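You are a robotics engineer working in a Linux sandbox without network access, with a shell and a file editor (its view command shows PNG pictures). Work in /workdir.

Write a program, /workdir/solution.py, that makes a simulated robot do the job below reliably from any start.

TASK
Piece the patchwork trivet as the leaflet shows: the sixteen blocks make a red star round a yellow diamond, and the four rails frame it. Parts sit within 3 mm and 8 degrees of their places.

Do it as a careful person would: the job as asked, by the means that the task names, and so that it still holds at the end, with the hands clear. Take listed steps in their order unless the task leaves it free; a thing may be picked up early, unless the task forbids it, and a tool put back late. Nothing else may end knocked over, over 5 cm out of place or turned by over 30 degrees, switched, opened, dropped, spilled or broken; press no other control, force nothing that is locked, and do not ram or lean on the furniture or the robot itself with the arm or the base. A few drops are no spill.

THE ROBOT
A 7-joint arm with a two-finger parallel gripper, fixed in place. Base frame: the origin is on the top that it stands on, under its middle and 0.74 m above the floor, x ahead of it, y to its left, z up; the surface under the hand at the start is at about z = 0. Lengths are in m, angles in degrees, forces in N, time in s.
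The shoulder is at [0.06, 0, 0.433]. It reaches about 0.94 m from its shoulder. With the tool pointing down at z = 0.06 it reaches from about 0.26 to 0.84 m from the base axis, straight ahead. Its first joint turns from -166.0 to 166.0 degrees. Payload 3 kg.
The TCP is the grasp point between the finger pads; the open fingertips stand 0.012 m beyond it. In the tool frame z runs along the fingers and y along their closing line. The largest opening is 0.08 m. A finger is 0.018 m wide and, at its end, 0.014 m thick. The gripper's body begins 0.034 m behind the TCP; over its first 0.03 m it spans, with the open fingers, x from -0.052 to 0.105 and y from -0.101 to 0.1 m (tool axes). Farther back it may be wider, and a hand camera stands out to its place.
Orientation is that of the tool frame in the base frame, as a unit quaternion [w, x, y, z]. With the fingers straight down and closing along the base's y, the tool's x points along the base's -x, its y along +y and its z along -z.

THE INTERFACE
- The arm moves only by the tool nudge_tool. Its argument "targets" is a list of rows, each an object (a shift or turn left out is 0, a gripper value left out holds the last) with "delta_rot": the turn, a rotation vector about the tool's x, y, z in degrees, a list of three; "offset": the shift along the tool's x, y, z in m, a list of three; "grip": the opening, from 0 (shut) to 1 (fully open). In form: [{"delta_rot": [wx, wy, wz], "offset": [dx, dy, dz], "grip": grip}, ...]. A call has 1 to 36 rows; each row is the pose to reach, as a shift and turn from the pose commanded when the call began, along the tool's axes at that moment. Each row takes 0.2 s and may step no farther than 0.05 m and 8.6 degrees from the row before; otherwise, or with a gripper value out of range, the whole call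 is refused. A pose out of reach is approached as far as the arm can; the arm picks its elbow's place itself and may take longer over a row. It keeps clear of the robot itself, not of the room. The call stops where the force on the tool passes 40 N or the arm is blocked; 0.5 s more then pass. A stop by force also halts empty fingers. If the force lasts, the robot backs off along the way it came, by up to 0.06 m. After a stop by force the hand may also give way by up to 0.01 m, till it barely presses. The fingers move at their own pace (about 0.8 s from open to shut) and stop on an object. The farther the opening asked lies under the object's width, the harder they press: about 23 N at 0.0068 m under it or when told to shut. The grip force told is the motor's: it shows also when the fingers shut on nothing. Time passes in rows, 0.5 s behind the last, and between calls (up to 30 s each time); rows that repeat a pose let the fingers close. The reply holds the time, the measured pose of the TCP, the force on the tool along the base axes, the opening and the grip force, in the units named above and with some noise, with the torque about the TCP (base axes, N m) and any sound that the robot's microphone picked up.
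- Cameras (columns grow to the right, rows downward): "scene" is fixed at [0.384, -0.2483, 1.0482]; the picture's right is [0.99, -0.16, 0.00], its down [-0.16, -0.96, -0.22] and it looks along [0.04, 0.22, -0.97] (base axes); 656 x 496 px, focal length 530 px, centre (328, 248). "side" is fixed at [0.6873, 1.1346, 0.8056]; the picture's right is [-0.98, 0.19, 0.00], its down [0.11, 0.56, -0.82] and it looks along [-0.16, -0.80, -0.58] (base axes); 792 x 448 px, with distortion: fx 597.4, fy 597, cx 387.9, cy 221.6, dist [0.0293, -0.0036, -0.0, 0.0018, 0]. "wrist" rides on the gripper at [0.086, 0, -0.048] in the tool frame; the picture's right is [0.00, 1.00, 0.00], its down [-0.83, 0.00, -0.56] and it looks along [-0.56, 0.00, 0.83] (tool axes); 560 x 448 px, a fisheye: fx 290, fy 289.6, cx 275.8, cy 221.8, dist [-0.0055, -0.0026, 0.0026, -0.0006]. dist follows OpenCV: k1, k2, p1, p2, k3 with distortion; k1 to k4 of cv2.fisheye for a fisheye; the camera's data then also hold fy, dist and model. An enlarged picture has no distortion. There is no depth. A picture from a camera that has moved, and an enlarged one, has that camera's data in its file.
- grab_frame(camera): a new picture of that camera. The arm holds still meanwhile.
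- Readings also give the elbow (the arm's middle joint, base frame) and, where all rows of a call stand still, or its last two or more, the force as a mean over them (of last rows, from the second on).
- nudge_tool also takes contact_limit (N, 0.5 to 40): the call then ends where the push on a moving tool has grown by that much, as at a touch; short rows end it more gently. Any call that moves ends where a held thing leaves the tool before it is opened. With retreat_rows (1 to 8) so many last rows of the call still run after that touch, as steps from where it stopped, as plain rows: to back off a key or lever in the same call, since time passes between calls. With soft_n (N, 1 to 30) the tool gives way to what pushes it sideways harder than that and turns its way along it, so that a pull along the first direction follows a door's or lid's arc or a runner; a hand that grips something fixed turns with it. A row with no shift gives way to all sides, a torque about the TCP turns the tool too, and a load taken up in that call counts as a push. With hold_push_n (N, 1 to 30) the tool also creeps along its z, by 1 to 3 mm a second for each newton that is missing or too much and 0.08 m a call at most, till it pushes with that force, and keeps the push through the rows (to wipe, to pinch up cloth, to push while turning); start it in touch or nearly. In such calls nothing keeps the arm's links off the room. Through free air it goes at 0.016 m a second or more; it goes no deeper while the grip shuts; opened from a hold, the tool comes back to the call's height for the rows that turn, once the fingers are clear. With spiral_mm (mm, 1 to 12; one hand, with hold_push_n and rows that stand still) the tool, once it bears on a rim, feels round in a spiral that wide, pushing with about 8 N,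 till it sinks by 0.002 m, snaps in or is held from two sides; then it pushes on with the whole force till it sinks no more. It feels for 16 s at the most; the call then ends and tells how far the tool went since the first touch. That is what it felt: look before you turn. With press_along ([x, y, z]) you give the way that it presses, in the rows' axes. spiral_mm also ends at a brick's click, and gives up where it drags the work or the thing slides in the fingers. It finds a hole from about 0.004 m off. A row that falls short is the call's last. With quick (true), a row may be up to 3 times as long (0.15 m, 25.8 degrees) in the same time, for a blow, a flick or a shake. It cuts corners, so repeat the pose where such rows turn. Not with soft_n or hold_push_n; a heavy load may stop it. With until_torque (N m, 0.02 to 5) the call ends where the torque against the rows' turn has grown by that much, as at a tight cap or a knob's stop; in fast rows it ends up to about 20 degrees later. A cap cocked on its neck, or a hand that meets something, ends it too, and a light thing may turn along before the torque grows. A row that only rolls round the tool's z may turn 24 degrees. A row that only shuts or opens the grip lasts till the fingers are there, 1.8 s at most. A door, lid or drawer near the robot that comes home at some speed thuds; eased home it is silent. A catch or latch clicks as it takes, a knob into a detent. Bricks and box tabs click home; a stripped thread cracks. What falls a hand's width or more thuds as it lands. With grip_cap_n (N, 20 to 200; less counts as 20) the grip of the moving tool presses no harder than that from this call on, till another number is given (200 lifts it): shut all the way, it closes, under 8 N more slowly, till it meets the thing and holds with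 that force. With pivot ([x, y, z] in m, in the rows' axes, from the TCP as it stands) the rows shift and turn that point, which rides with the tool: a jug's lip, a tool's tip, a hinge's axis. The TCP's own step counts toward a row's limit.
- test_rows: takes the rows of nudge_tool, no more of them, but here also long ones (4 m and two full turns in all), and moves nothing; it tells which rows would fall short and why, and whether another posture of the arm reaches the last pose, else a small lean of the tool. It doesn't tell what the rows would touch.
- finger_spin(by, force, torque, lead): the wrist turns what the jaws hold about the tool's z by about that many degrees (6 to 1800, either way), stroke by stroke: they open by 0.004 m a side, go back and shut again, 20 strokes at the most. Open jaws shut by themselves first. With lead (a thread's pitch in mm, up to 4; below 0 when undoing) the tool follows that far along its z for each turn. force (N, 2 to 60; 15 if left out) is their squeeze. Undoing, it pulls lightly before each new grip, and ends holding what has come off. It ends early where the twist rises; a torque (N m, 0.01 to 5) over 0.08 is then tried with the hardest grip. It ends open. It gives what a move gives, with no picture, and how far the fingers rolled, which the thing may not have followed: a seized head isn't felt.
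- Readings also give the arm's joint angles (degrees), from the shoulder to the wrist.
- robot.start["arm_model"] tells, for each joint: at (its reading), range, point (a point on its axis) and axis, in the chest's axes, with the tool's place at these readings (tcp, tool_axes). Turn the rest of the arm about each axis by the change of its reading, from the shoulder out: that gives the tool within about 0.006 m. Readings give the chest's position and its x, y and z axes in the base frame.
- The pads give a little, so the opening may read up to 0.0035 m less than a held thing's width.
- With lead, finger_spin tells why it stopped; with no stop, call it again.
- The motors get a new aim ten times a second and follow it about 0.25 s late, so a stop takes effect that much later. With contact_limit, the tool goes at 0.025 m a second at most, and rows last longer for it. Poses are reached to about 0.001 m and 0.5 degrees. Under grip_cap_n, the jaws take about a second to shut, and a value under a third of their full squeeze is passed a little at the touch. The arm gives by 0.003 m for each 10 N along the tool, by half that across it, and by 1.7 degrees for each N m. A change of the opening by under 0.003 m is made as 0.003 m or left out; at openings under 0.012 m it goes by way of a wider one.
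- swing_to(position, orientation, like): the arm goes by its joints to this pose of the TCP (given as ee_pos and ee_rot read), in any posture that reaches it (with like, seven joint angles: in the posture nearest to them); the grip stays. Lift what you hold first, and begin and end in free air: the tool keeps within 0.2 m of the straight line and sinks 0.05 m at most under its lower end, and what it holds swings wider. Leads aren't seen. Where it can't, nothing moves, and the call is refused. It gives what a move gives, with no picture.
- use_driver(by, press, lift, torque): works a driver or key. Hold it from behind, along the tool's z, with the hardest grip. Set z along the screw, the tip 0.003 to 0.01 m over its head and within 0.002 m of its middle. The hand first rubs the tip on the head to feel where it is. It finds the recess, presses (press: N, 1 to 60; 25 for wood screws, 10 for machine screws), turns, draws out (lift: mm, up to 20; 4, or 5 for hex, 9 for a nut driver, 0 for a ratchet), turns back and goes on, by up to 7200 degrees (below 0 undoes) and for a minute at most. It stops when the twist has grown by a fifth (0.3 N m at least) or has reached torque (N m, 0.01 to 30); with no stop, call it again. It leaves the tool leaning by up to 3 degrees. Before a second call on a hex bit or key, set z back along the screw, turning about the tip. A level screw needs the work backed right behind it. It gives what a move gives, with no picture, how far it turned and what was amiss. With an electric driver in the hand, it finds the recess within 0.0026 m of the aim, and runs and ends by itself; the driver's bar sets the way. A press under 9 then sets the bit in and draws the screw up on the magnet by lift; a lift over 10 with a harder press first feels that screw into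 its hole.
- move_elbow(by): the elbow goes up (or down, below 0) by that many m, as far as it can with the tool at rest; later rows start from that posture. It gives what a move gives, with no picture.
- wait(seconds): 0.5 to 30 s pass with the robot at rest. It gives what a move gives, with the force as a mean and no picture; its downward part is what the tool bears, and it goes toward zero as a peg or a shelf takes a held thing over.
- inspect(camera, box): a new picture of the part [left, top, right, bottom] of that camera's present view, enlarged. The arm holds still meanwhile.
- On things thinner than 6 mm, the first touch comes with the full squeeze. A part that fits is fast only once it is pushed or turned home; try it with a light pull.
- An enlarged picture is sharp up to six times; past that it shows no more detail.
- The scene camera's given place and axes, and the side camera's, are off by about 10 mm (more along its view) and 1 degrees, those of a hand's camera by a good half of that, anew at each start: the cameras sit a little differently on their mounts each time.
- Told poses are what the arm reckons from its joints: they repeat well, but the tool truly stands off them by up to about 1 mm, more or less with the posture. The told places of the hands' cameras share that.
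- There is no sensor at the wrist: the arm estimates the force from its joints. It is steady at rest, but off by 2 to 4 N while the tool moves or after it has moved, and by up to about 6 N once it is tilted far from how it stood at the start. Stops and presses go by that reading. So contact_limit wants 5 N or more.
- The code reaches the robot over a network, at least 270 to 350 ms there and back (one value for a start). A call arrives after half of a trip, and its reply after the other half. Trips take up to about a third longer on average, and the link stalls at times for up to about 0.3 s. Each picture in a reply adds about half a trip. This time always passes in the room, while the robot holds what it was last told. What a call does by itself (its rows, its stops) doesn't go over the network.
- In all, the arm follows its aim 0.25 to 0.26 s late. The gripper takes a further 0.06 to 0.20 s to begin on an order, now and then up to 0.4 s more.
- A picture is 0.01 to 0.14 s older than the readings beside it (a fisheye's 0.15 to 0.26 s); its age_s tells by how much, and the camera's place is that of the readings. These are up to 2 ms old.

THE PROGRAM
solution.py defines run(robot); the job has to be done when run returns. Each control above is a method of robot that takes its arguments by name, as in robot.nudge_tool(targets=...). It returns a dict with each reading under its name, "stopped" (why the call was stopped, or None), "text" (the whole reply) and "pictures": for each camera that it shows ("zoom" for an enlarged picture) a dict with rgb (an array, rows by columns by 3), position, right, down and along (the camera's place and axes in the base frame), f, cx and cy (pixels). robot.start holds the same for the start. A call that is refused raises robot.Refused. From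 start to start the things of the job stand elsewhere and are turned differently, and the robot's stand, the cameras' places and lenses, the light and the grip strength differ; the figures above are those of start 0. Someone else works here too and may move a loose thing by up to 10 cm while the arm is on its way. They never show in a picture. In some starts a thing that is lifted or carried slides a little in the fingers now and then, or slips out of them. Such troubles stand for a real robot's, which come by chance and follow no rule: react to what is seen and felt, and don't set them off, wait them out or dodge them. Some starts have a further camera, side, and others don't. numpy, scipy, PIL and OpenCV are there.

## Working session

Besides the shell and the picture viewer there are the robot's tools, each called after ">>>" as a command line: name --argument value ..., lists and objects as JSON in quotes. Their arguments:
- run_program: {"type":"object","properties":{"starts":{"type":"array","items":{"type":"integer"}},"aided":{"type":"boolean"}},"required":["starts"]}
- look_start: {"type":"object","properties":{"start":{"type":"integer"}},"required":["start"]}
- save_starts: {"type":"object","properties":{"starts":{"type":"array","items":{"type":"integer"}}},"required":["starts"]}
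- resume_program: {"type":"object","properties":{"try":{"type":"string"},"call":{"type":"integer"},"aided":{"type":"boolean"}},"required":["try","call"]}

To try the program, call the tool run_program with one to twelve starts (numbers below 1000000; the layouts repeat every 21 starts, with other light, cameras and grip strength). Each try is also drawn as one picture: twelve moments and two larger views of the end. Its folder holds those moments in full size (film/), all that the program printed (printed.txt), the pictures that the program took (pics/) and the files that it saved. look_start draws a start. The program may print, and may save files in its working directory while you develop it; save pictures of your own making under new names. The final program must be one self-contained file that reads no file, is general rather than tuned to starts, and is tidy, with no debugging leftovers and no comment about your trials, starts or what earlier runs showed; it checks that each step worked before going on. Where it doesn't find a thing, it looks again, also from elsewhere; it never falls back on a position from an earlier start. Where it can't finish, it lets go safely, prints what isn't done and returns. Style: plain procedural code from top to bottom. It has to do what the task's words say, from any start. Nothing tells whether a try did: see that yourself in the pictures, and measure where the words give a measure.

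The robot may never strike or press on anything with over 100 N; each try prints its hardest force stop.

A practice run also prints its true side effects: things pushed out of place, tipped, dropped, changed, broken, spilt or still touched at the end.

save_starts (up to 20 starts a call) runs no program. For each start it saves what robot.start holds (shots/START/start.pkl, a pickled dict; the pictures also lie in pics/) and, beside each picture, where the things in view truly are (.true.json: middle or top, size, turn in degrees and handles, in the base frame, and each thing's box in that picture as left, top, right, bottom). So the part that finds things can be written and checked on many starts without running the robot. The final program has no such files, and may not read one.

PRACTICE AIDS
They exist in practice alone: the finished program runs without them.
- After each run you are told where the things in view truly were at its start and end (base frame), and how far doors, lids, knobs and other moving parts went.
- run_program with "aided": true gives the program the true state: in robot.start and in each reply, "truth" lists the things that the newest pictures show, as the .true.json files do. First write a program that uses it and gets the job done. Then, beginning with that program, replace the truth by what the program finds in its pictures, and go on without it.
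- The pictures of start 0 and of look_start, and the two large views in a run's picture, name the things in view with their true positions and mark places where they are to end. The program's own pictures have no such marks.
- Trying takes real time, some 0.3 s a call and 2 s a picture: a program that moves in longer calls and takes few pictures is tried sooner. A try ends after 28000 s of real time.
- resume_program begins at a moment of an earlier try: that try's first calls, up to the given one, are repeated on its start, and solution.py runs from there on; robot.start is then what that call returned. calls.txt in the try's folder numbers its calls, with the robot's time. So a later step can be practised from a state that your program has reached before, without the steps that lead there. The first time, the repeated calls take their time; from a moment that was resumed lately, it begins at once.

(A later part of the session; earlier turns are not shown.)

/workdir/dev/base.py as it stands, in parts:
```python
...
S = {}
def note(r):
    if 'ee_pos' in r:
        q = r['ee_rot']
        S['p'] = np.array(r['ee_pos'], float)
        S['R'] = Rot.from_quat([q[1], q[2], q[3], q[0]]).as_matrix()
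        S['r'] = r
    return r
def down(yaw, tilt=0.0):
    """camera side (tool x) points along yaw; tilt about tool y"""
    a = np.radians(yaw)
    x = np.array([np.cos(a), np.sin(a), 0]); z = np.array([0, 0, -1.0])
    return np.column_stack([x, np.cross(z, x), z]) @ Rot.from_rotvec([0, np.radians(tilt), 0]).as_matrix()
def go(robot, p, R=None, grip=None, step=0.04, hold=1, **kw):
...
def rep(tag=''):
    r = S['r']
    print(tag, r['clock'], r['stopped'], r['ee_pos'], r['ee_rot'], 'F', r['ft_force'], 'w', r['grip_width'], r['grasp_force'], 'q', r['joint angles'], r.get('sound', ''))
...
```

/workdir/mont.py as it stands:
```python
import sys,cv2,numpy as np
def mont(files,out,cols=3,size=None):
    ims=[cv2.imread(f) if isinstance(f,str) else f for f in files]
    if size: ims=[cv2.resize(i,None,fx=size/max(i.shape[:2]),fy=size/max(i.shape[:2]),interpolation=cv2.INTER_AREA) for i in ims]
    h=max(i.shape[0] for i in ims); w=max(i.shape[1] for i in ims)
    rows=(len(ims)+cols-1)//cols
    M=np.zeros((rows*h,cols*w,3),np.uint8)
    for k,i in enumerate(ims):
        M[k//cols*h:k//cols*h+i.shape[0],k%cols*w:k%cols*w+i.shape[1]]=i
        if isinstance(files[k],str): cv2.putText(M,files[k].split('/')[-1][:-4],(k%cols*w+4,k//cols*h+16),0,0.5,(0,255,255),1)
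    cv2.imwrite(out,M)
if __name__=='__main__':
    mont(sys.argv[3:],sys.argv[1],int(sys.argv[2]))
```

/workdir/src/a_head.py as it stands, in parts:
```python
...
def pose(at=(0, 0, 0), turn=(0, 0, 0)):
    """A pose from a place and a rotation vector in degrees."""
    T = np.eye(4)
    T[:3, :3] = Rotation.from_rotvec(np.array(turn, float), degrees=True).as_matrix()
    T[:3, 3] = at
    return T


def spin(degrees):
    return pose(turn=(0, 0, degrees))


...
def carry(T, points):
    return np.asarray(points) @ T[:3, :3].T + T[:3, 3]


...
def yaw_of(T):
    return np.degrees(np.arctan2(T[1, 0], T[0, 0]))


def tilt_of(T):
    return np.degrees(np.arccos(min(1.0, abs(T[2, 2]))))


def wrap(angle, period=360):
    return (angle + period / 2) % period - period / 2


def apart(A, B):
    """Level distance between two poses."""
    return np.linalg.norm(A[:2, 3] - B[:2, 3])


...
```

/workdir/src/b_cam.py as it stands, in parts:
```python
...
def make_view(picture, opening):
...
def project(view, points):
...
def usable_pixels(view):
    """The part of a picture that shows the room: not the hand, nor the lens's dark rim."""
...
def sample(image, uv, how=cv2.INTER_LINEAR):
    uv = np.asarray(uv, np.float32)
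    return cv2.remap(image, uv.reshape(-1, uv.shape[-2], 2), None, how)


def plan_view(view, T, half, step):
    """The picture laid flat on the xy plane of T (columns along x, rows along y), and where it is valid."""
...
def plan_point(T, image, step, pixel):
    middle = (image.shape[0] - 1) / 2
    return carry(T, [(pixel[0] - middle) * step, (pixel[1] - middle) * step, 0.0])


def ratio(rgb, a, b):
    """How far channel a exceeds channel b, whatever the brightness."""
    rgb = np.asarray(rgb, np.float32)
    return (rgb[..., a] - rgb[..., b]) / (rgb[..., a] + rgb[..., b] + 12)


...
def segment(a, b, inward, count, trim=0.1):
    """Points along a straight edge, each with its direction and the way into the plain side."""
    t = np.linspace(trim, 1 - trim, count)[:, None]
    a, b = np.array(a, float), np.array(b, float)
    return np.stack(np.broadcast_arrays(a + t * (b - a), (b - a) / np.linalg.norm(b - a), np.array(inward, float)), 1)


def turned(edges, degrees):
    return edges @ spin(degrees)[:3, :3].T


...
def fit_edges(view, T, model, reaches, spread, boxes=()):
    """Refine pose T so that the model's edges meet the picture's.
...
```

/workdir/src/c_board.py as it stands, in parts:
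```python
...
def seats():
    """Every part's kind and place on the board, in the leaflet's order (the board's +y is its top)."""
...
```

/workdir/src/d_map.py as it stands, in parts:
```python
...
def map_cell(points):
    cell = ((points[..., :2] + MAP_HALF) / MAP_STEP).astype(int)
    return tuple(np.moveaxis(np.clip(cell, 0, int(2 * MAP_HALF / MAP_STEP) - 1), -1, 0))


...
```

View /workdir/tmp/b.png

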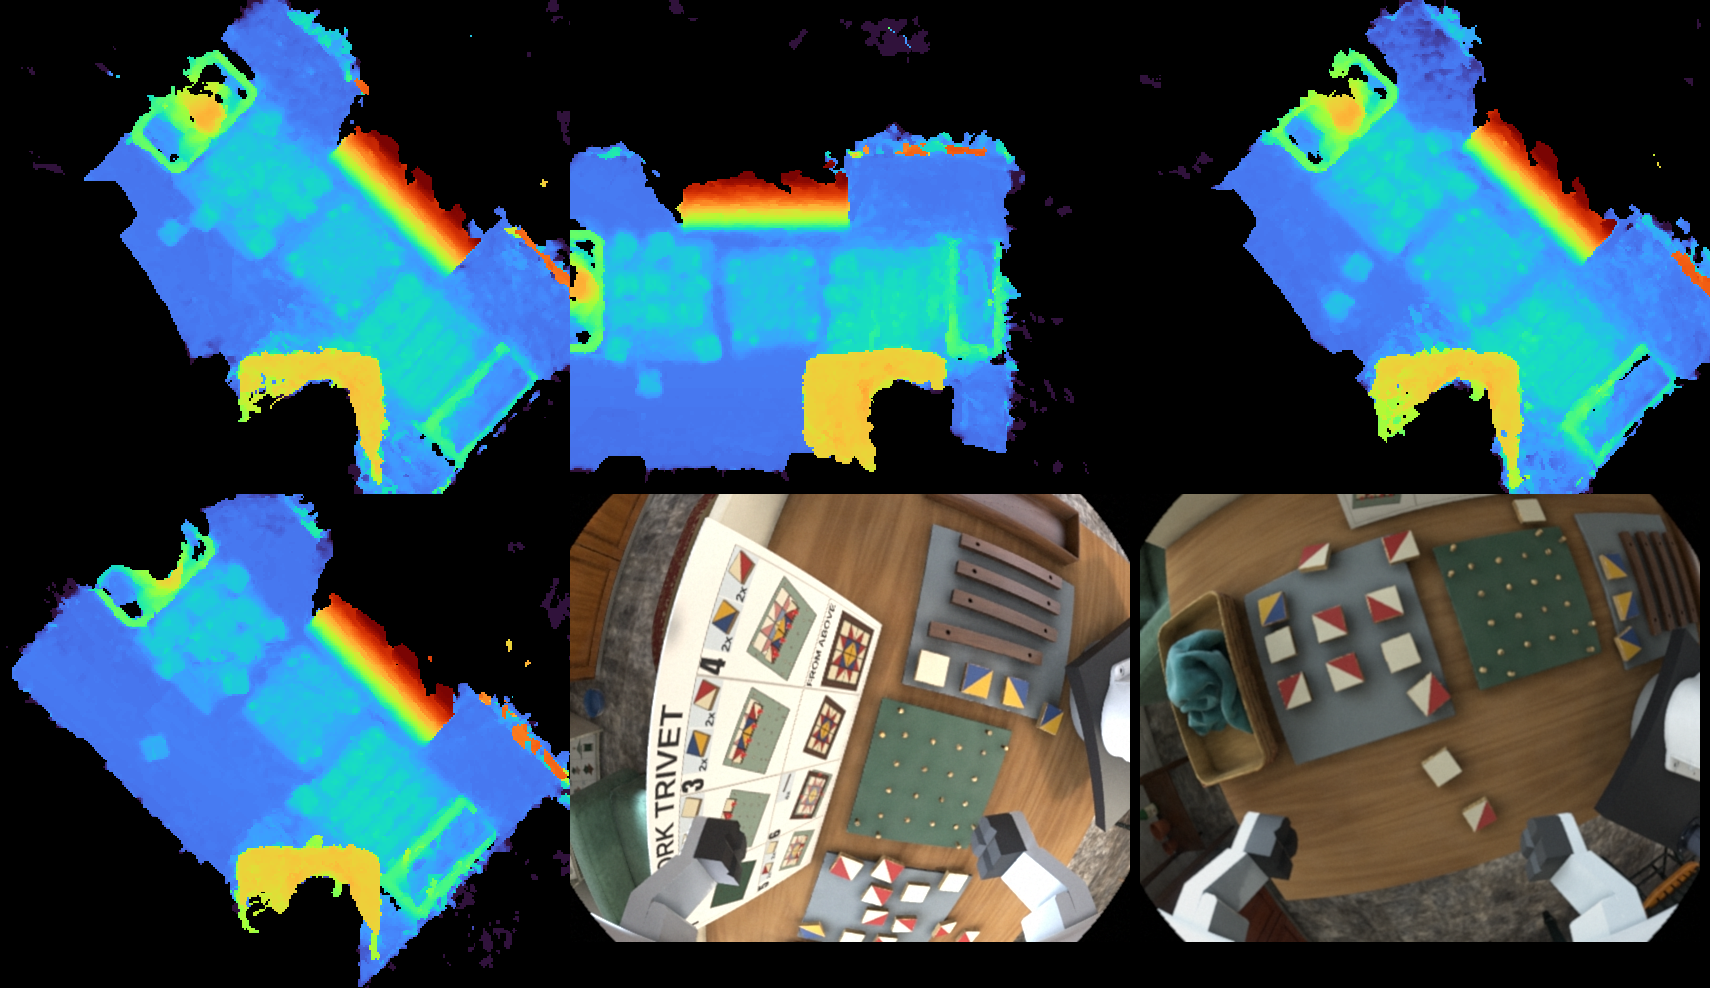

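```bash
cd /workdir; cat > dev/t5.py <<'EOF'
import pickle,time,sys
src=''.join(open(f'/workdir/src/{n}.py').read() for n in ['a_head','b_cam','c_board','d_map']); exec(src)
np.set_printoptions(precision=0,suppress=True,linewidth=200)
for st,ang in ((7,-45),(20,0),(14,-45),(4,-45)):
    H=pickle.load(open(f'tmp/H{st}.pkl','rb')); m,b=pickle.load(open(f'tmp/cal{st}.pkl','rb'))
    T=pose(b[:3,3],(0,0,ang))
    print(st,'leaf',H[map_cell(carry(T,[(x,0,0) for x in np.arange(.11,.33,.01)]))]*1000)
    print('  plate x',H[map_cell(np.array([(x,-.1) for x in np.arange(.1225,.2,.005)]))]*1000)
    print('  plate y',H[map_cell(np.array([(.1,-y) for y in np.arange(.1525,.23,.005)]))]*1000)
    print('  basket',H[map_cell(carry(T,[(0.0,y,0) for y in np.arange(.38,.6,.01)]))]*1000)
    print('  tray',H[map_cell(carry(T,[(0.0,-y,0) for y in np.arange(.15,.5,.01)]))]*1000)
# leaflet top corner and plate corners by triangulation in start 0
import json
np.set_printoptions(precision=3)
def ray(j,u,v):
    d=np.array(j['right'])*(u-j['cx'])/j['f']+np.array(j['down'])*(v-j['cy'])/j['f']+np.array(j['along']); return np.array(j['position']),d/np.linalg.norm(d)
def tri(*rs):
    A=sum(np.eye(3)-np.outer(d,d) for p,d in rs); return np.linalg.solve(A,sum((np.eye(3)-np.outer(d,d))@p for p,d in rs))
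sc=json.load(open('start0/pics/000_scene.json')); sd=json.load(open('start0/pics/000_side.json'))
print(tri(ray(sc,604,205),ray(sd,214,98)),tri(ray(sc,457,446),ray(sd,339,63)),tri(ray(sc,357,376),ray(sd,386,168)))
print(tri(ray(sc,190,321),ray(sd,504,152)),tri(ray(sc,169,143),ray(sd,558,222)))
EOF
python dev/t5.py
cat > dev/e4.py <<'EOF'
def polar(r,az,z): return np.array([0.06+r*np.cos(np.radians(az)),r*np.sin(np.radians(az)),z])
def test(robot,p,R):
    p0,R0=S['p'],S['R']
    rows=[{'offset':list(R0.T@(np.array(q)-p0)),'delta_rot':list(np.degrees(Rot.from_matrix(R0.T@R).as_rotvec()))} for q in (np.array(p)+[0.05,0,0.05],p)]
    return robot.test_rows(targets=rows)['text']
def run(robot):
    note(robot.start)
    f=open('out.txt','w')
    for yaw in (180,0,90):
        go(robot,[.45,0,.25],down(180 if yaw else 270)); go(robot,[.4,0,.15],down(yaw)); rep()
        for x in (.28,.24,.20,.17,.14):
            for t in ((0,-25) if yaw==180 else (0,25) if yaw==0 else (0,)):
                print(yaw,x,t,test(robot,[x,0,.03],down(yaw,t)),file=f)
    go(robot,[.6,0.3,.2],down(200))
    for r in (.76,.78,.80,.83,.86):
        for t in (0,15,30):
            print('far',r,t,test(robot,polar(r,20,.03),down(200,-t)),file=f)
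EOF
cat dev/base.py dev/e4.py > solution.py
```

```text
7 leaf [   15.    17.    16.    12.    18.    20.    45.    58.    74.    92.   106.   127.   143.   165.   179.   193.   217.   228.   252.   258.   259. -1000. -1000.]
  plate x [107. 108. 109. 109. 105. 104. 105. 105.  97.  37.  24.  24.  27.  27.  27.  26.]
  plate y [60. 23. 26. 25. 23. 26. 27. 25. 25. 25. 24. 24. 26. 26. 26. 27.]
  basket [ 24.  20.  19.  21.  23.  18.  13.  15.  17.  57.  86. 107. 110. 120. 121. 121. 120. 113. 109. 107.  99.  94.]
  tray [20. 24. 26. 26. 26. 26. 26. 24. 26. 25. 26. 24. 22. 26. 26. 26. 26. 22. 27. 26. 25. 24. 23. 25. 24. 23. 23. 17. 15. 18. 29. 40. 40. 34.  4.]
20 leaf [   15.    10.     9.     3.     1.     4.     7.     8.    39.    49.    67.    86.    98.   120.   124.   138.   164.   181.   196.   201. -1000. -1000. -1000.]
  plate x [107. 107. 108. 109. 109. 109. 108. 108. 104. 103.  95.  14.  13.  14.  16.  15.]
  plate y [ 2.  3. -3. -4.  3.  3.  3.  3.  2.  1.  1.  3.  2.  2.  2.  2.]
  basket [   12.    13.    18.    16.    17.    17.    11.    14.    57.    74.    79.    90.    97.    99.    84. -1000.    68.    70.    72.    72.    68.    63.]
  tray [24. 24. 28. 26. 24. 21. 19. 22. 25. 27. 27. 30. 28. 22. 29. 27. 28. 29. 27. 27. 27. 28. 27. 25. 28. 26. 34. 33. 33. 31. 34. 35. 35. 30. 25.]
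14 leaf [   18.    18.     9.     9.     8.     8.     7.     9.     9.    10.    35.    53.    71.    82.    98.   119.   119.   156.   171.   190.   200.   217. -1000.]
  plate x [111. 112. 110. 102. 103. 103. 103. 100.  99.  77.  73.  27.  27.  25.  24.  24.]
  plate y [23. 22. 22. 25. 26. 26. 26. 25. 25. 24. 22. 23. 24. 24. 24. 24.]
  basket [20. 24. 22. 20. 18. 18. 22. 31. 55. 65. 68. 67. 75. 64. 66. 69. 66. 66. 64. 61. 54. 52.]
  tray [11. 12. 17. 20. 20. 21. 21. 23. 23. 21. 24. 30. 25. 24. 24. 29. 26. 25. 24. 21. 24. 26. 25. 25. 21. 24. 27. 26. 25. 20. 24. 42. 50. 45. 46.]
4 leaf [   13.    13.     9.    10.    25.    35.    57.    67.    84.    92.   119.   142.   147.   172.   190.   201.   222.   236.   254. -1000. -1000. -1000. -1000.]
  plate x [106. 106. 104. 105. 104. 103. 103. 101. 101.  23.  21.  24.  27.  27.  27.  27.]
  plate y [71. 19. 19. 37. 43. 44. 44. 44. 44. 44. 44. 44. 44. 42. 17. 17.]
  basket [   20.    20.    21.    23.    19.    15.    17.    26.    52.    91.    98.    98.    29. -1000. -1000. -1000. -1000. -1000. -1000. -1000. -1000. -1000.]
  tray [10. 15. 22. 25. 25. 25. 26. 23. 20. 25. 25. 25. 26. 19. 22. 22. 22. 31. 19. 26. 25. 25. 26. 22. 18. 23. 25. 21. 19. 13. 23. 43. 45. 44. 28.]
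[ 0.822 -0.081  0.3  ] [ 0.536 -0.38   0.249] [ 0.429 -0.267 -0.017]
[ 0.148 -0.121  0.08 ] [0.153 0.219 0.101]
```

>>> run_program --starts '[0]'

```text
start 0: the program ran to its end; ended at 31 s after 47 calls; force stops 0; side effects: none; picture: runs/008_start0/film.png
truly, at the start (base frame, m): trivet backboard middle [0.421, 0.043, 0.013], turned 52.0 degrees; cream quilt block middle [0.741, 0.249, 0.015], turned 134.0 degrees; red and cream quilt block middle [0.431, 0.301, 0.007], turned -129.0 degrees; red and cream quilt block middle [0.688, 0.302, 0.015], turned 135.0 degrees; cream quilt block middle [0.567, 0.182, 0.015], turned -132.0 degrees; red and cream quilt block middle [0.734, 0.136, 0.015], turned -44.0 degrees; blue and yellow quilt block middle [0.283, -0.102, 0.015], turned -42.0 degrees; blue and yellow quilt block middle [0.794, 0.196, 0.015], turned 133.0 degrees; red and cream quilt block middle [0.628, 0.242, 0.015], turned 46.0 degrees; red and cream quilt block middle [0.681, 0.189, 0.015], turned 42.0 degrees; blue and yellow quilt block middle [0.336, -0.155, 0.015], turned 45.0 degrees; blue and yellow quilt block middle [0.23, -0.049, 0.015], turned -43.0 degrees; red and cream quilt block middle [0.684, 0.048, 0.015], turned -76.0 degrees; cream quilt block middle [0.437, -0.196, 0.013], turned -41.0 degrees; red and cream quilt block middle [0.612, -0.018, 0.007], turned -19.0 degrees; red and cream quilt block middle [0.487, 0.389, 0.007], turned 9.0 degrees
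truly, at the end (base frame, m): trivet backboard middle [0.421, 0.043, 0.013], turned 52.0 degrees; cream quilt block middle [0.741, 0.249, 0.015], turned 134.0 degrees; red and cream quilt block middle [0.431, 0.301, 0.007], turned -129.0 degrees; red and cream quilt block middle [0.688, 0.302, 0.015], turned 135.0 degrees; cream quilt block middle [0.567, 0.182, 0.015], turned -132.0 degrees; red and cream quilt block middle [0.734, 0.136, 0.015], turned -44.0 degrees; blue and yellow quilt block middle [0.283, -0.102, 0.015], turned -42.0 degrees; blue and yellow quilt block middle [0.794, 0.196, 0.015], turned 133.0 degrees; red and cream quilt block middle [0.628, 0.242, 0.015], turned 46.0 degrees; red and cream quilt block middle [0.681, 0.189, 0.015], turned 42.0 degrees; blue and yellow quilt block middle [0.336, -0.155, 0.015], turned 45.0 degrees; blue and yellow quilt block middle [0.23, -0.049, 0.015], turned -43.0 degrees; red and cream quilt block middle [0.684, 0.048, 0.015], turned -76.0 degrees; cream quilt block middle [0.437, -0.196, 0.013], turned -41.0 degrees; red and cream quilt block middle [0.612, -0.018, 0.007], turned -19.0 degrees; red and cream quilt block middle [0.487, 0.389, 0.007], turned 9.0 degrees
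 4.0 None [0.4007, 0.0, 0.1501] [-0.001, -0.001, 1.0, 0.0] F [0.2, -0.4, 0.8] w 0.0799 0.1 q [11.4, 9.7, -7.9, 164.7, 12.8, 6.0, -9.2] 
 14.4 None [0.4002, 0.0001, 0.1493] [0.0, 1.0, 0.001, 0.0] F [-1.3, -0.5, 0.1] w 0.0799 0.1 q [4.6, 9.6, -3.2, 165.0, 5.2, 5.5, -183.9] 
 22.7 None [0.4187, 0.0022, 0.1876] [0.002, 0.75, 0.661, 0.0] F [0.0, -0.9, 0.6] w 0.0799 0.1 q [-100.1, 71.2, 82.6, 155.6, -88.9, 69.9, -208.8]
```

```bash
cd /workdir; cat $(ls -d runs/* | tail -1)/out.txt | sed 's/would fall short//; s/(1 is at the shoulder)//' | cut -c1-260
```

```text
180 0.28 0 every row is in reach
180 0.28 -25 : row 2 (row 2: joint 5 at its end ; short by 0.042 m and 0.0 degrees; no clear posture reaches the last pose from here; it does with the tool turned by [-10.0, 11.0, -5.0] degrees about the base axes)
180 0.24 0 : row 2 (row 2: the arm would meet the robot's body; short by 0.016 m and 0.0 degrees; no clear posture reaches the last pose from here; it does with the tool turned by [0.0, 15.0, 0.0] degrees about the base axes)
180 0.24 -25 : row 1, 2 (row 1: the arm can't take that pose from this posture; short by 0.01 m and 2.0 degrees; no clear posture reaches the last pose from here; it does with the tool turned by [27.0, 0.0, 13.0] degrees about the base axes)
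180 0.2 0 : row 1, 2 (row 1: joint 4, 6 at its end ; short by 0.027 m and 0.0 degrees; no clear posture reaches the last pose from here)
180 0.2 -25 : row 1, 2 (row 1: the arm would meet the robot's body; short by 0.023 m and 4.0 degrees; no clear posture reaches the last pose from here)
180 0.17 0 : row 1, 2 (row 1: joint 4, 6 at its end ; short by 0.059 m and 0.0 degrees; no clear posture reaches the last pose from here)
180 0.17 -25 : row 1, 2 (row 1: the arm would meet the robot's body; short by 0.073 m and 9.0 degrees; no clear posture reaches the last pose from here)
180 0.14 0 : row 1, 2 (row 1: joint 4, 6 at its end ; short by 0.089 m and 0.0 degrees; no clear posture reaches the last pose from here)
180 0.14 -25 : row 1, 2 (row 1: the arm would meet the robot's body; short by 0.1 m and 11.0 degrees; no clear posture reaches the last pose from here)
0 0.28 0 every row is in reach
0 0.28 25 : row 2 (row 2: joint 5 at its end ; short by 0.044 m and 0.0 degrees; no clear posture reaches the last pose from here; it does with the tool turned by [14.0, 0.0, 6.0] degrees about the base axes)
0 0.24 0 every row is in reach
0 0.24 25 : row 2 (row 2: joint 5 at its end ; short by 0.072 m and 1.0 degrees; no clear posture reaches the last pose from here; it does with the tool turned by [0.0, 15.0, 0.0] degrees about the base axes)
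0 0.2 0 : row 2 (row 2: the arm would meet the robot's body; short by 0.009 m and 0.0 degrees; no clear posture reaches the last pose from here; it does with the tool turned by [15.0, 0.0, 0.0] degrees about the base axes)
0 0.2 25 : row 1, 2 (row 1: joint 4, 5 at its end ; short by 0.018 m and 3.0 degrees; no clear posture reaches the last pose from here; it does with the tool turned by [0.0, 30.0, 0.0] degrees about the base axes)
0 0.17 0 : row 2 (row 2: the arm would meet the robot's body; short by 0.061 m and 0.0 degrees; no clear posture reaches the last pose from here; it does with the tool turned by [0.0, 30.0, 0.0] degrees about the base axes)
0 0.17 25 : row 1, 2 (row 1: joint 4, 5 at its end ; short by 0.033 m and 4.0 degrees; no clear posture reaches the last pose from here)
0 0.14 0 : row 1, 2 (row 1: the arm would meet the robot's body; short by 0.025 m and 0.0 degrees; no clear posture reaches the last pose from here)
0 0.14 25 : row 1, 2 (row 1: joint 4, 5 at its end ; short by 0.054 m and 6.0 degrees; no clear posture reaches the last pose from here)
90 0.28 0 every row is in reach
90 0.24 0 : row 1, 2 (row 1: the arm would meet the robot's body; short by 0.096 m and 5.0 degrees; no clear posture reaches the last pose from here; it does with the tool turned by [0.0, 15.0, 0.0] degrees about the base axes)
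90 0.2 0 : row 1, 2 (row 1: the arm would meet the robot's body; short by 0.146 m and 5.0 degrees; no clear posture reaches the last pose from here)
90 0.17 0 : row 1, 2 (row 1: the arm would meet the robot's body; short by 0.178 m and 5.0 degrees; no clear posture reaches the last pose from here)
90 0.14 0 : row 1, 2 (row 1: the arm would meet the robot's body; short by 0.208 m and 6.0 degrees; no clear posture reaches the last pose from here)
far 0.76 0 : row 1, 2 (row 1: joint 7 at its end ; short by 0.489 m and 116.0 degrees; another posture of the arm reaches the last pose)
far 0.76 15 : row 1, 2 (row 1: joint 7 at its end ; short by 0.488 m and 117.0 degrees; another posture of the arm reaches the last pose)
far 0.76 30 : row 1, 2 (row 1: joint 7 at its end ; short by 0.488 m and 118.0 degrees; another posture of the arm reaches the last pose)
far 0.78 0 : row 1, 2 (row 1: joint 7 at its end ; short by 0.508 m and 116.0 degrees; another posture of the arm reaches the last pose)
far 0.78 15 : row 1, 2 (row 1: joint 7 at its end ; short by 0.507 m and 117.0 degrees; another posture of the arm reaches the last pose)
far 0.78 30 : row 1, 2 (row 1: joint 7 at its end ; short by 0.507 m and 118.0 degrees; another posture of the arm reaches the last pose)
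far 0.8 0 : row 1, 2 (row 1: joint 7 at its end ; short by 0.526 m and 116.0 degrees; no clear posture reaches the last pose from here)
far 0.8 15 : row 1, 2 (row 1: joint 7 at its end ; short by 0.519 m and 116.0 degrees; another posture of the arm reaches the last pose)
far 0.8 30 : row 1, 2 (row 1: joint 7 at its end ; short by 0.525 m and 118.0 degrees; another posture of the arm reaches the last pose)
far 0.83 0 : row 1, 2 (row 1: joint 7 at its end ; short by 0.555 m and 116.0 degrees; no clear posture reaches the last pose from here)
far 0.83 15 : row 1, 2 (row 1: joint 7 at its end ; short by 0.554 m and 117.0 degrees; no clear posture reaches the last pose from here)
far 0.83 30 : row 1, 2 (row 1: joint 7 at its end ; short by 0.553 m and 118.0 degrees; another posture of the arm reaches the last pose)
far 0.86 0 : row 1, 2 (row 1: joint 7 at its end ; short by 0.576 m and 115.0 degrees; no clear posture reaches the last pose from here)
far 0.86 15 : row 1, 2 (row 1: joint 7 at its end ; short by 0.583 m and 117.0 degrees; no clear posture reaches the last pose from here)
far 0.86 30 : row 1, 2 (row 1: joint 7 at its end ; short by 0.581 m and 118.0 degrees; no clear posture reaches the last pose from here)
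```

```bash
cd /workdir; cat > src/e_parts.py <<'EOF'
# ---------------------------------------------------------------- blocks and rails in pictures

def block_model(view, kind):
    colour = view["rgb"].astype(np.float32) * np.float32([0.6, 0.8, 1.2])
    a = PAINT_HALF
    sides = np.concatenate([turned(segment((-a, a, 0), (a, a, 0), (0, -1, 0), 14, 0.15), side) for side in range(0, 360, 90)])
    if kind in ("red", "blue"):
        sides = np.concatenate([sides, segment((-a, a, 0), (a, -a, 0), (0.707, 0.707, 0), 14, 0.15)])
    return lambda T: [(sides, colour, 2.5)]


def colour_at(view, T, points):
    uv = project(view, carry(T, points))[None]
    seen = sample(usable_pixels(view), uv, cv2.INTER_NEAREST)[0] > 0
    return np.median(sample(view["rgb"], uv)[0][seen], axis=0) if seen.sum() > len(points) / 3 else None


def name_block(view, T):
    """The kind of the block whose top is at T, and T turned to its coloured corner; (None, T) if it is no block."""
    patch = np.array([(x, y, 0) for y in (0.01, 0.014, 0.018) for x in np.linspace(0.005 - y, y - 0.005, 5)])
    quarters = [colour_at(view, T @ spin(90 * k), patch) for k in range(4)]
    if any(q is None for q in quarters):
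        return None, T
    quarters = np.array(quarters, float)
    red, warm = ratio(quarters, 0, 1), ratio(quarters, 1, 2)
    for k in range(4):
        own, other = [k, k - 1], [k - 2, k - 3]
        if red[own].min() > red[other].max() + 0.08 and red[other].max() < 0.09 and warm[own].max() < 0.15 \
                and quarters[other, 1].min() > 1.2 * quarters[own, 1].max():
            return "red", T @ spin(90 * k)
        if warm[own].max() < -0.05 and red[own].max() < 0 and warm[other].min() > warm[own].max() + 0.2 and red[other].min() > 0:
            return "blue", T @ spin(90 * k)
    ring = np.array([(0.034 * np.cos(a), 0.034 * np.sin(a), 0) for a in np.linspace(0, 2 * np.pi, 24)])
    around = colour_at(view, T, ring)
    plain = np.ptp(red) < 0.05 and np.ptp(warm) < 0.08 and quarters[:, 1].min() > 0.65 * quarters[:, 1].max()
    if plain and -0.04 < red.mean() < 0.09 and -0.05 < warm.mean() < 0.2 and around is not None \
            and quarters[:, 1].mean() > 0.9 * around[1]:
        return "cream", T
    return None, T


def block_shapes(view, plane, half):
    """Rough poses of bright squares and of red or blue half squares of a block's size."""
    step = 0.001
    rgb, valid = plan_view(view, plane, half, step)
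    rgb = cv2.GaussianBlur(rgb, (0, 0), 0.8)
    area = (2 * PAINT_HALF / step) ** 2
    layers = ((ratio(rgb, 0, 1), np.arange(0.12, 0.55, 0.06), 3), (ratio(rgb, 2, 0), np.arange(0.04, 0.45, 0.07), 3),
              (rgb.min(2), np.geomspace(55, 245, 14), 4))
    found = []
    for layer, levels, corners in layers:
        for level in levels:
            mask = cv2.morphologyEx(((layer > level) & valid).astype(np.uint8), cv2.MORPH_OPEN, np.ones((3, 3), np.uint8))
            for outline in cv2.findContours(mask, cv2.RETR_LIST, cv2.CHAIN_APPROX_SIMPLE)[0]:
                size = cv2.contourArea(outline)
                if not 0.55 < size / area * (2 if corners == 3 else 1) < 1.5:
                    continue
                if corners == 4:
                    centre, sides, turn = cv2.minAreaRect(outline)
                    fill = size / (sides[0] * sides[1]) if min(sides) > 0.72 * max(sides) else 0
                else:
                    hull, tips = cv2.minEnclosingTriangle(outline.astype(np.float32))
                    tips = tips.reshape(3, 2)
                    lengths = np.linalg.norm(np.roll(tips, 1, 0) - np.roll(tips, 2, 0), axis=1)
                    a, b = np.delete(tips, lengths.argmax(), 0)
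                    centre, turn = (a + b) / 2, np.degrees(np.arctan2(*(a - b)[::-1])) + 45
                    fill = size / hull if 1.15 < lengths.max() / lengths.min() < 1.8 else 0
                if fill > 0.8:
                    found.append((fill, pose(plan_point(plane, rgb, step, centre), (0, 0, turn + yaw_of(plane)))))
    shapes = []
    for _, T in sorted(found, key=lambda item: -item[0]):
        if all(apart(T, other) > 0.012 for other in shapes):
            shapes.append(T)
    return shapes


def fit_part(view, kind, T, reaches, spread, boxes=()):
    return fit_edges(view, T, (rail_model(view) if kind == "rail" else block_model(view, kind)), reaches, spread, boxes)


def find_blocks(view, near, half):
    """The blocks that a picture shows within half of near."""
    parts = []
    for T in block_shapes(view, pose((near[0], near[1], S["level"] + 0.01)), half):
        kind, T = name_block(view, T)
        if kind:
            T, share, doubt = fit_part(view, kind, T, (0.005, 0.003, 0.0015), (0.01, 0.01, 0.01, 10, 10, 10))
            if share > 0.6 and name_block(view, T)[0] == kind and -0.012 < T[2, 3] - S["level"] < 0.05:
                parts.append({"kind": kind, "at": T, "doubt": np.linalg.norm(doubt[:3]) / share ** 2})
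    return parts


EOF
cat > dev/t6.py <<'EOF'
import pickle,time,sys,json,glob
sys.path.insert(0,'/workdir')
from mont import mont
src=''.join(open(f'/workdir/src/{n}.py').read() for n in ['a_head','b_cam','c_board','d_map','e_parts']); exec(src)
np.set_printoptions(precision=1,suppress=True,linewidth=200)
def truth(st):
    return [t for t in json.load(open(f'shots/{st}/pics/000_scene.true.json'))['things'] if 'block' in t['name']]
for st in (7,20,14,4):
    L=pickle.load(open(f'runs/007_start{st}/log.pkl','rb'))
    m,b=pickle.load(open(f'tmp/cal{st}.pkl','rb'))
    S.clear(); S.update(mount=m,level=0.010,seats=seats(),calibrated=True)
    sw=[make_view(l['pic'],0.08) for l in L if l['tag']=='sweep']
    t=time.time(); F=[p for v in sw for p in find_blocks(v,v['told'][:3,3],0.5)]; print(st,time.time()-t,len(F))
    used=set()
    for x in truth(st):
        c=np.array(x['centre'])+[0,0,.007]
        k=[i for i,p in enumerate(F) if np.linalg.norm(p['at'][:2,3]-c[:2])<0.02]; used|=set(k)
        if not k: print('MISS',x); continue
        p=F[min(k,key=lambda i:F[i]['doubt'])]
        bad=[F[i]['kind'] for i in k if F[i]['kind']!=x['name'].split()[0]]
        print('  ',x['name'][:5],len(k),bad,(p['at'][:3,3]-c)*1000,round(wrap(yaw_of(p['at'])-x['yaw'])),round(tilt_of(p['at'])),x['tilt'],round(p['doubt']*1000,1)) if st in(7,14) or bad or len(k)<3 else 0
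    print('  other',[(F[i]['kind'],(F[i]['at'][:3,3]*1000).round()) for i in range(len(F)) if i not in used])
EOF
python dev/t6.py
```

```text
7 2.1680660247802734 113
   cream 4 [] [-4.4 -4.7 10.8] -90 1 0 3.0
   red a 5 [] [-1.1  1.5 -7.8] -180 7 15 3.8
   red a 5 [] [ 0.9  2.3 -5.8] 180 3 0 4.8
   cream 6 [] [ 0.7 -0.8 11.9] -180 2 0 2.6
   red a 6 [] [-3.4  2.7 15.8] -179 8 0 3.4
   blue  14 [] [  6.2 -10.1  17. ] 180 2 0 4.8
   blue  4 [] [-8.2  2.7 12.5] -179 3 0 7.7
   red a 5 [] [-2.  -3.7 12.1] 180 1 0 3.4
   red a 5 [] [ 1.3 -0.8 -1.5] -179 2 0 4.2
   blue  11 [] [ 7.4 -6.  18. ] -180 3 0 3.5
   blue  10 [] [-5.5 -6.1 -6.1] -180 2 0 7.0
   red a 6 [] [ 0.8 -0.6 -3. ] -179 0 0 4.1
   cream 11 [] [ 4.5 -3.6 14.2] -90 1 0 3.1
   red a 6 [] [-1.1 -4.9 12.9] 178 10 0 3.3
   red a 4 [] [-1.3 -5.5 13.8] -179 11 0 4.8
  other [('cream', array([459., 169.,  35.])), ('cream', array([461., 167.,  36.])), ('cream', array([462., 164.,  36.])), ('cream', array([462., 161.,  33.])), ('cream', array([462., 159.,  33.])), ('cream', array([462., 155.,  37.])), ('red', array([ 780., -307.,   22.])), ('blue', array([ 670., -372.,   15.])), ('red', array([ 613., -430.,   19.])), ('red', array([ 657., -356.,   15.])), ('red', array([ 567., -437.,   12.]))]
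20 2.14837384223938 109
  other [('cream', array([179., 482.,  31.])), ('cream', array([181., 483.,  31.])), ('cream', array([182., 483.,  33.])), ('cream', array([184., 483.,  32.])), ('cream', array([187., 483.,  31.])), ('cream', array([187., 482.,  29.])), ('red', array([832., 445.,  22.])), ('blue', array([790., 307.,  10.])), ('red', array([780., 228.,  22.])), ('red', array([784., 510.,  18.])), ('red', array([744., 297.,  14.])), ('blue', array([742., 378.,  19.]))]
14 2.073338031768799 115
   cream 5 [] [-4.8 -4.1 14.7] -90 1 0 3.4
   red a 4 [] [ 4.8  2.4 22.6] 180 4 0 4.7
   red a 5 [] [-2.  -4.4 11.9] 180 1 0 6.3
   cream 7 [] [-0.1  1.2 11.6] 180 3 0 2.5
   red a 4 [] [ 0.1 -2.1  4.8] 177 13 17 7.4
   blue  13 [] [ 3.2 -0.8  5.1] -179 9 0 4.6
   blue  4 [] [-8.1 -7.  17.3] -179 1 0 5.1
   red a 5 [] [-5.   1.8 15.3] -179 12 0 3.2
   red a 6 [] [-5.3  3.1 11.1] -179 6 0 4.2
   blue  9 [] [ 7.3 -3.  17.6] -180 1 0 4.1
   blue  13 [] [-3.1  2.4 -3.6] -179 3 0 5.7
   red a 6 [] [-0.4  0.3  3.1] 180 3 0 5.1
   cream 8 [] [ 3.1  3.  17.9] 180 7 0 3.0
   red a 6 [] [-0.8  0.7  7.5] 180 9 0 4.1
   red a 7 [] [ 0.1  2.7 16.3] -180 4 0 3.1
  other [('cream', array([398., 277.,  30.])), ('cream', array([400., 274.,  28.])), ('cream', array([402., 272.,  28.])), ('cream', array([404., 270.,  29.])), ('cream', array([403., 269.,  26.])), ('red', array([ 839., -319.,   19.])), ('blue', array([ 720., -384.,   12.])), ('red', array([ 863., -239.,   16.])), ('red', array([ 664., -443.,   15.])), ('red', array([ 705., -368.,   10.])), ('blue', array([ 763., -308.,    9.])), ('red', array([ 604., -439.,   20.])), ('red', array([ 667., -380.,   19.]))]
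4 2.083998918533325 97
  other [('cream', array([431., 437.,  24.])), ('cream', array([432., 435.,  27.])), ('cream', array([434., 433.,  26.])), ('cream', array([435., 431.,  26.])), ('red', array([ 882., -296.,   23.])), ('blue', array([ 757., -362.,   11.])), ('red', array([ 896., -222.,   16.])), ('red', array([ 722., -337.,   14.])), ('blue', array([ 781., -282.,   13.])), ('cream', array([ 125., -129.,   19.]))]
```

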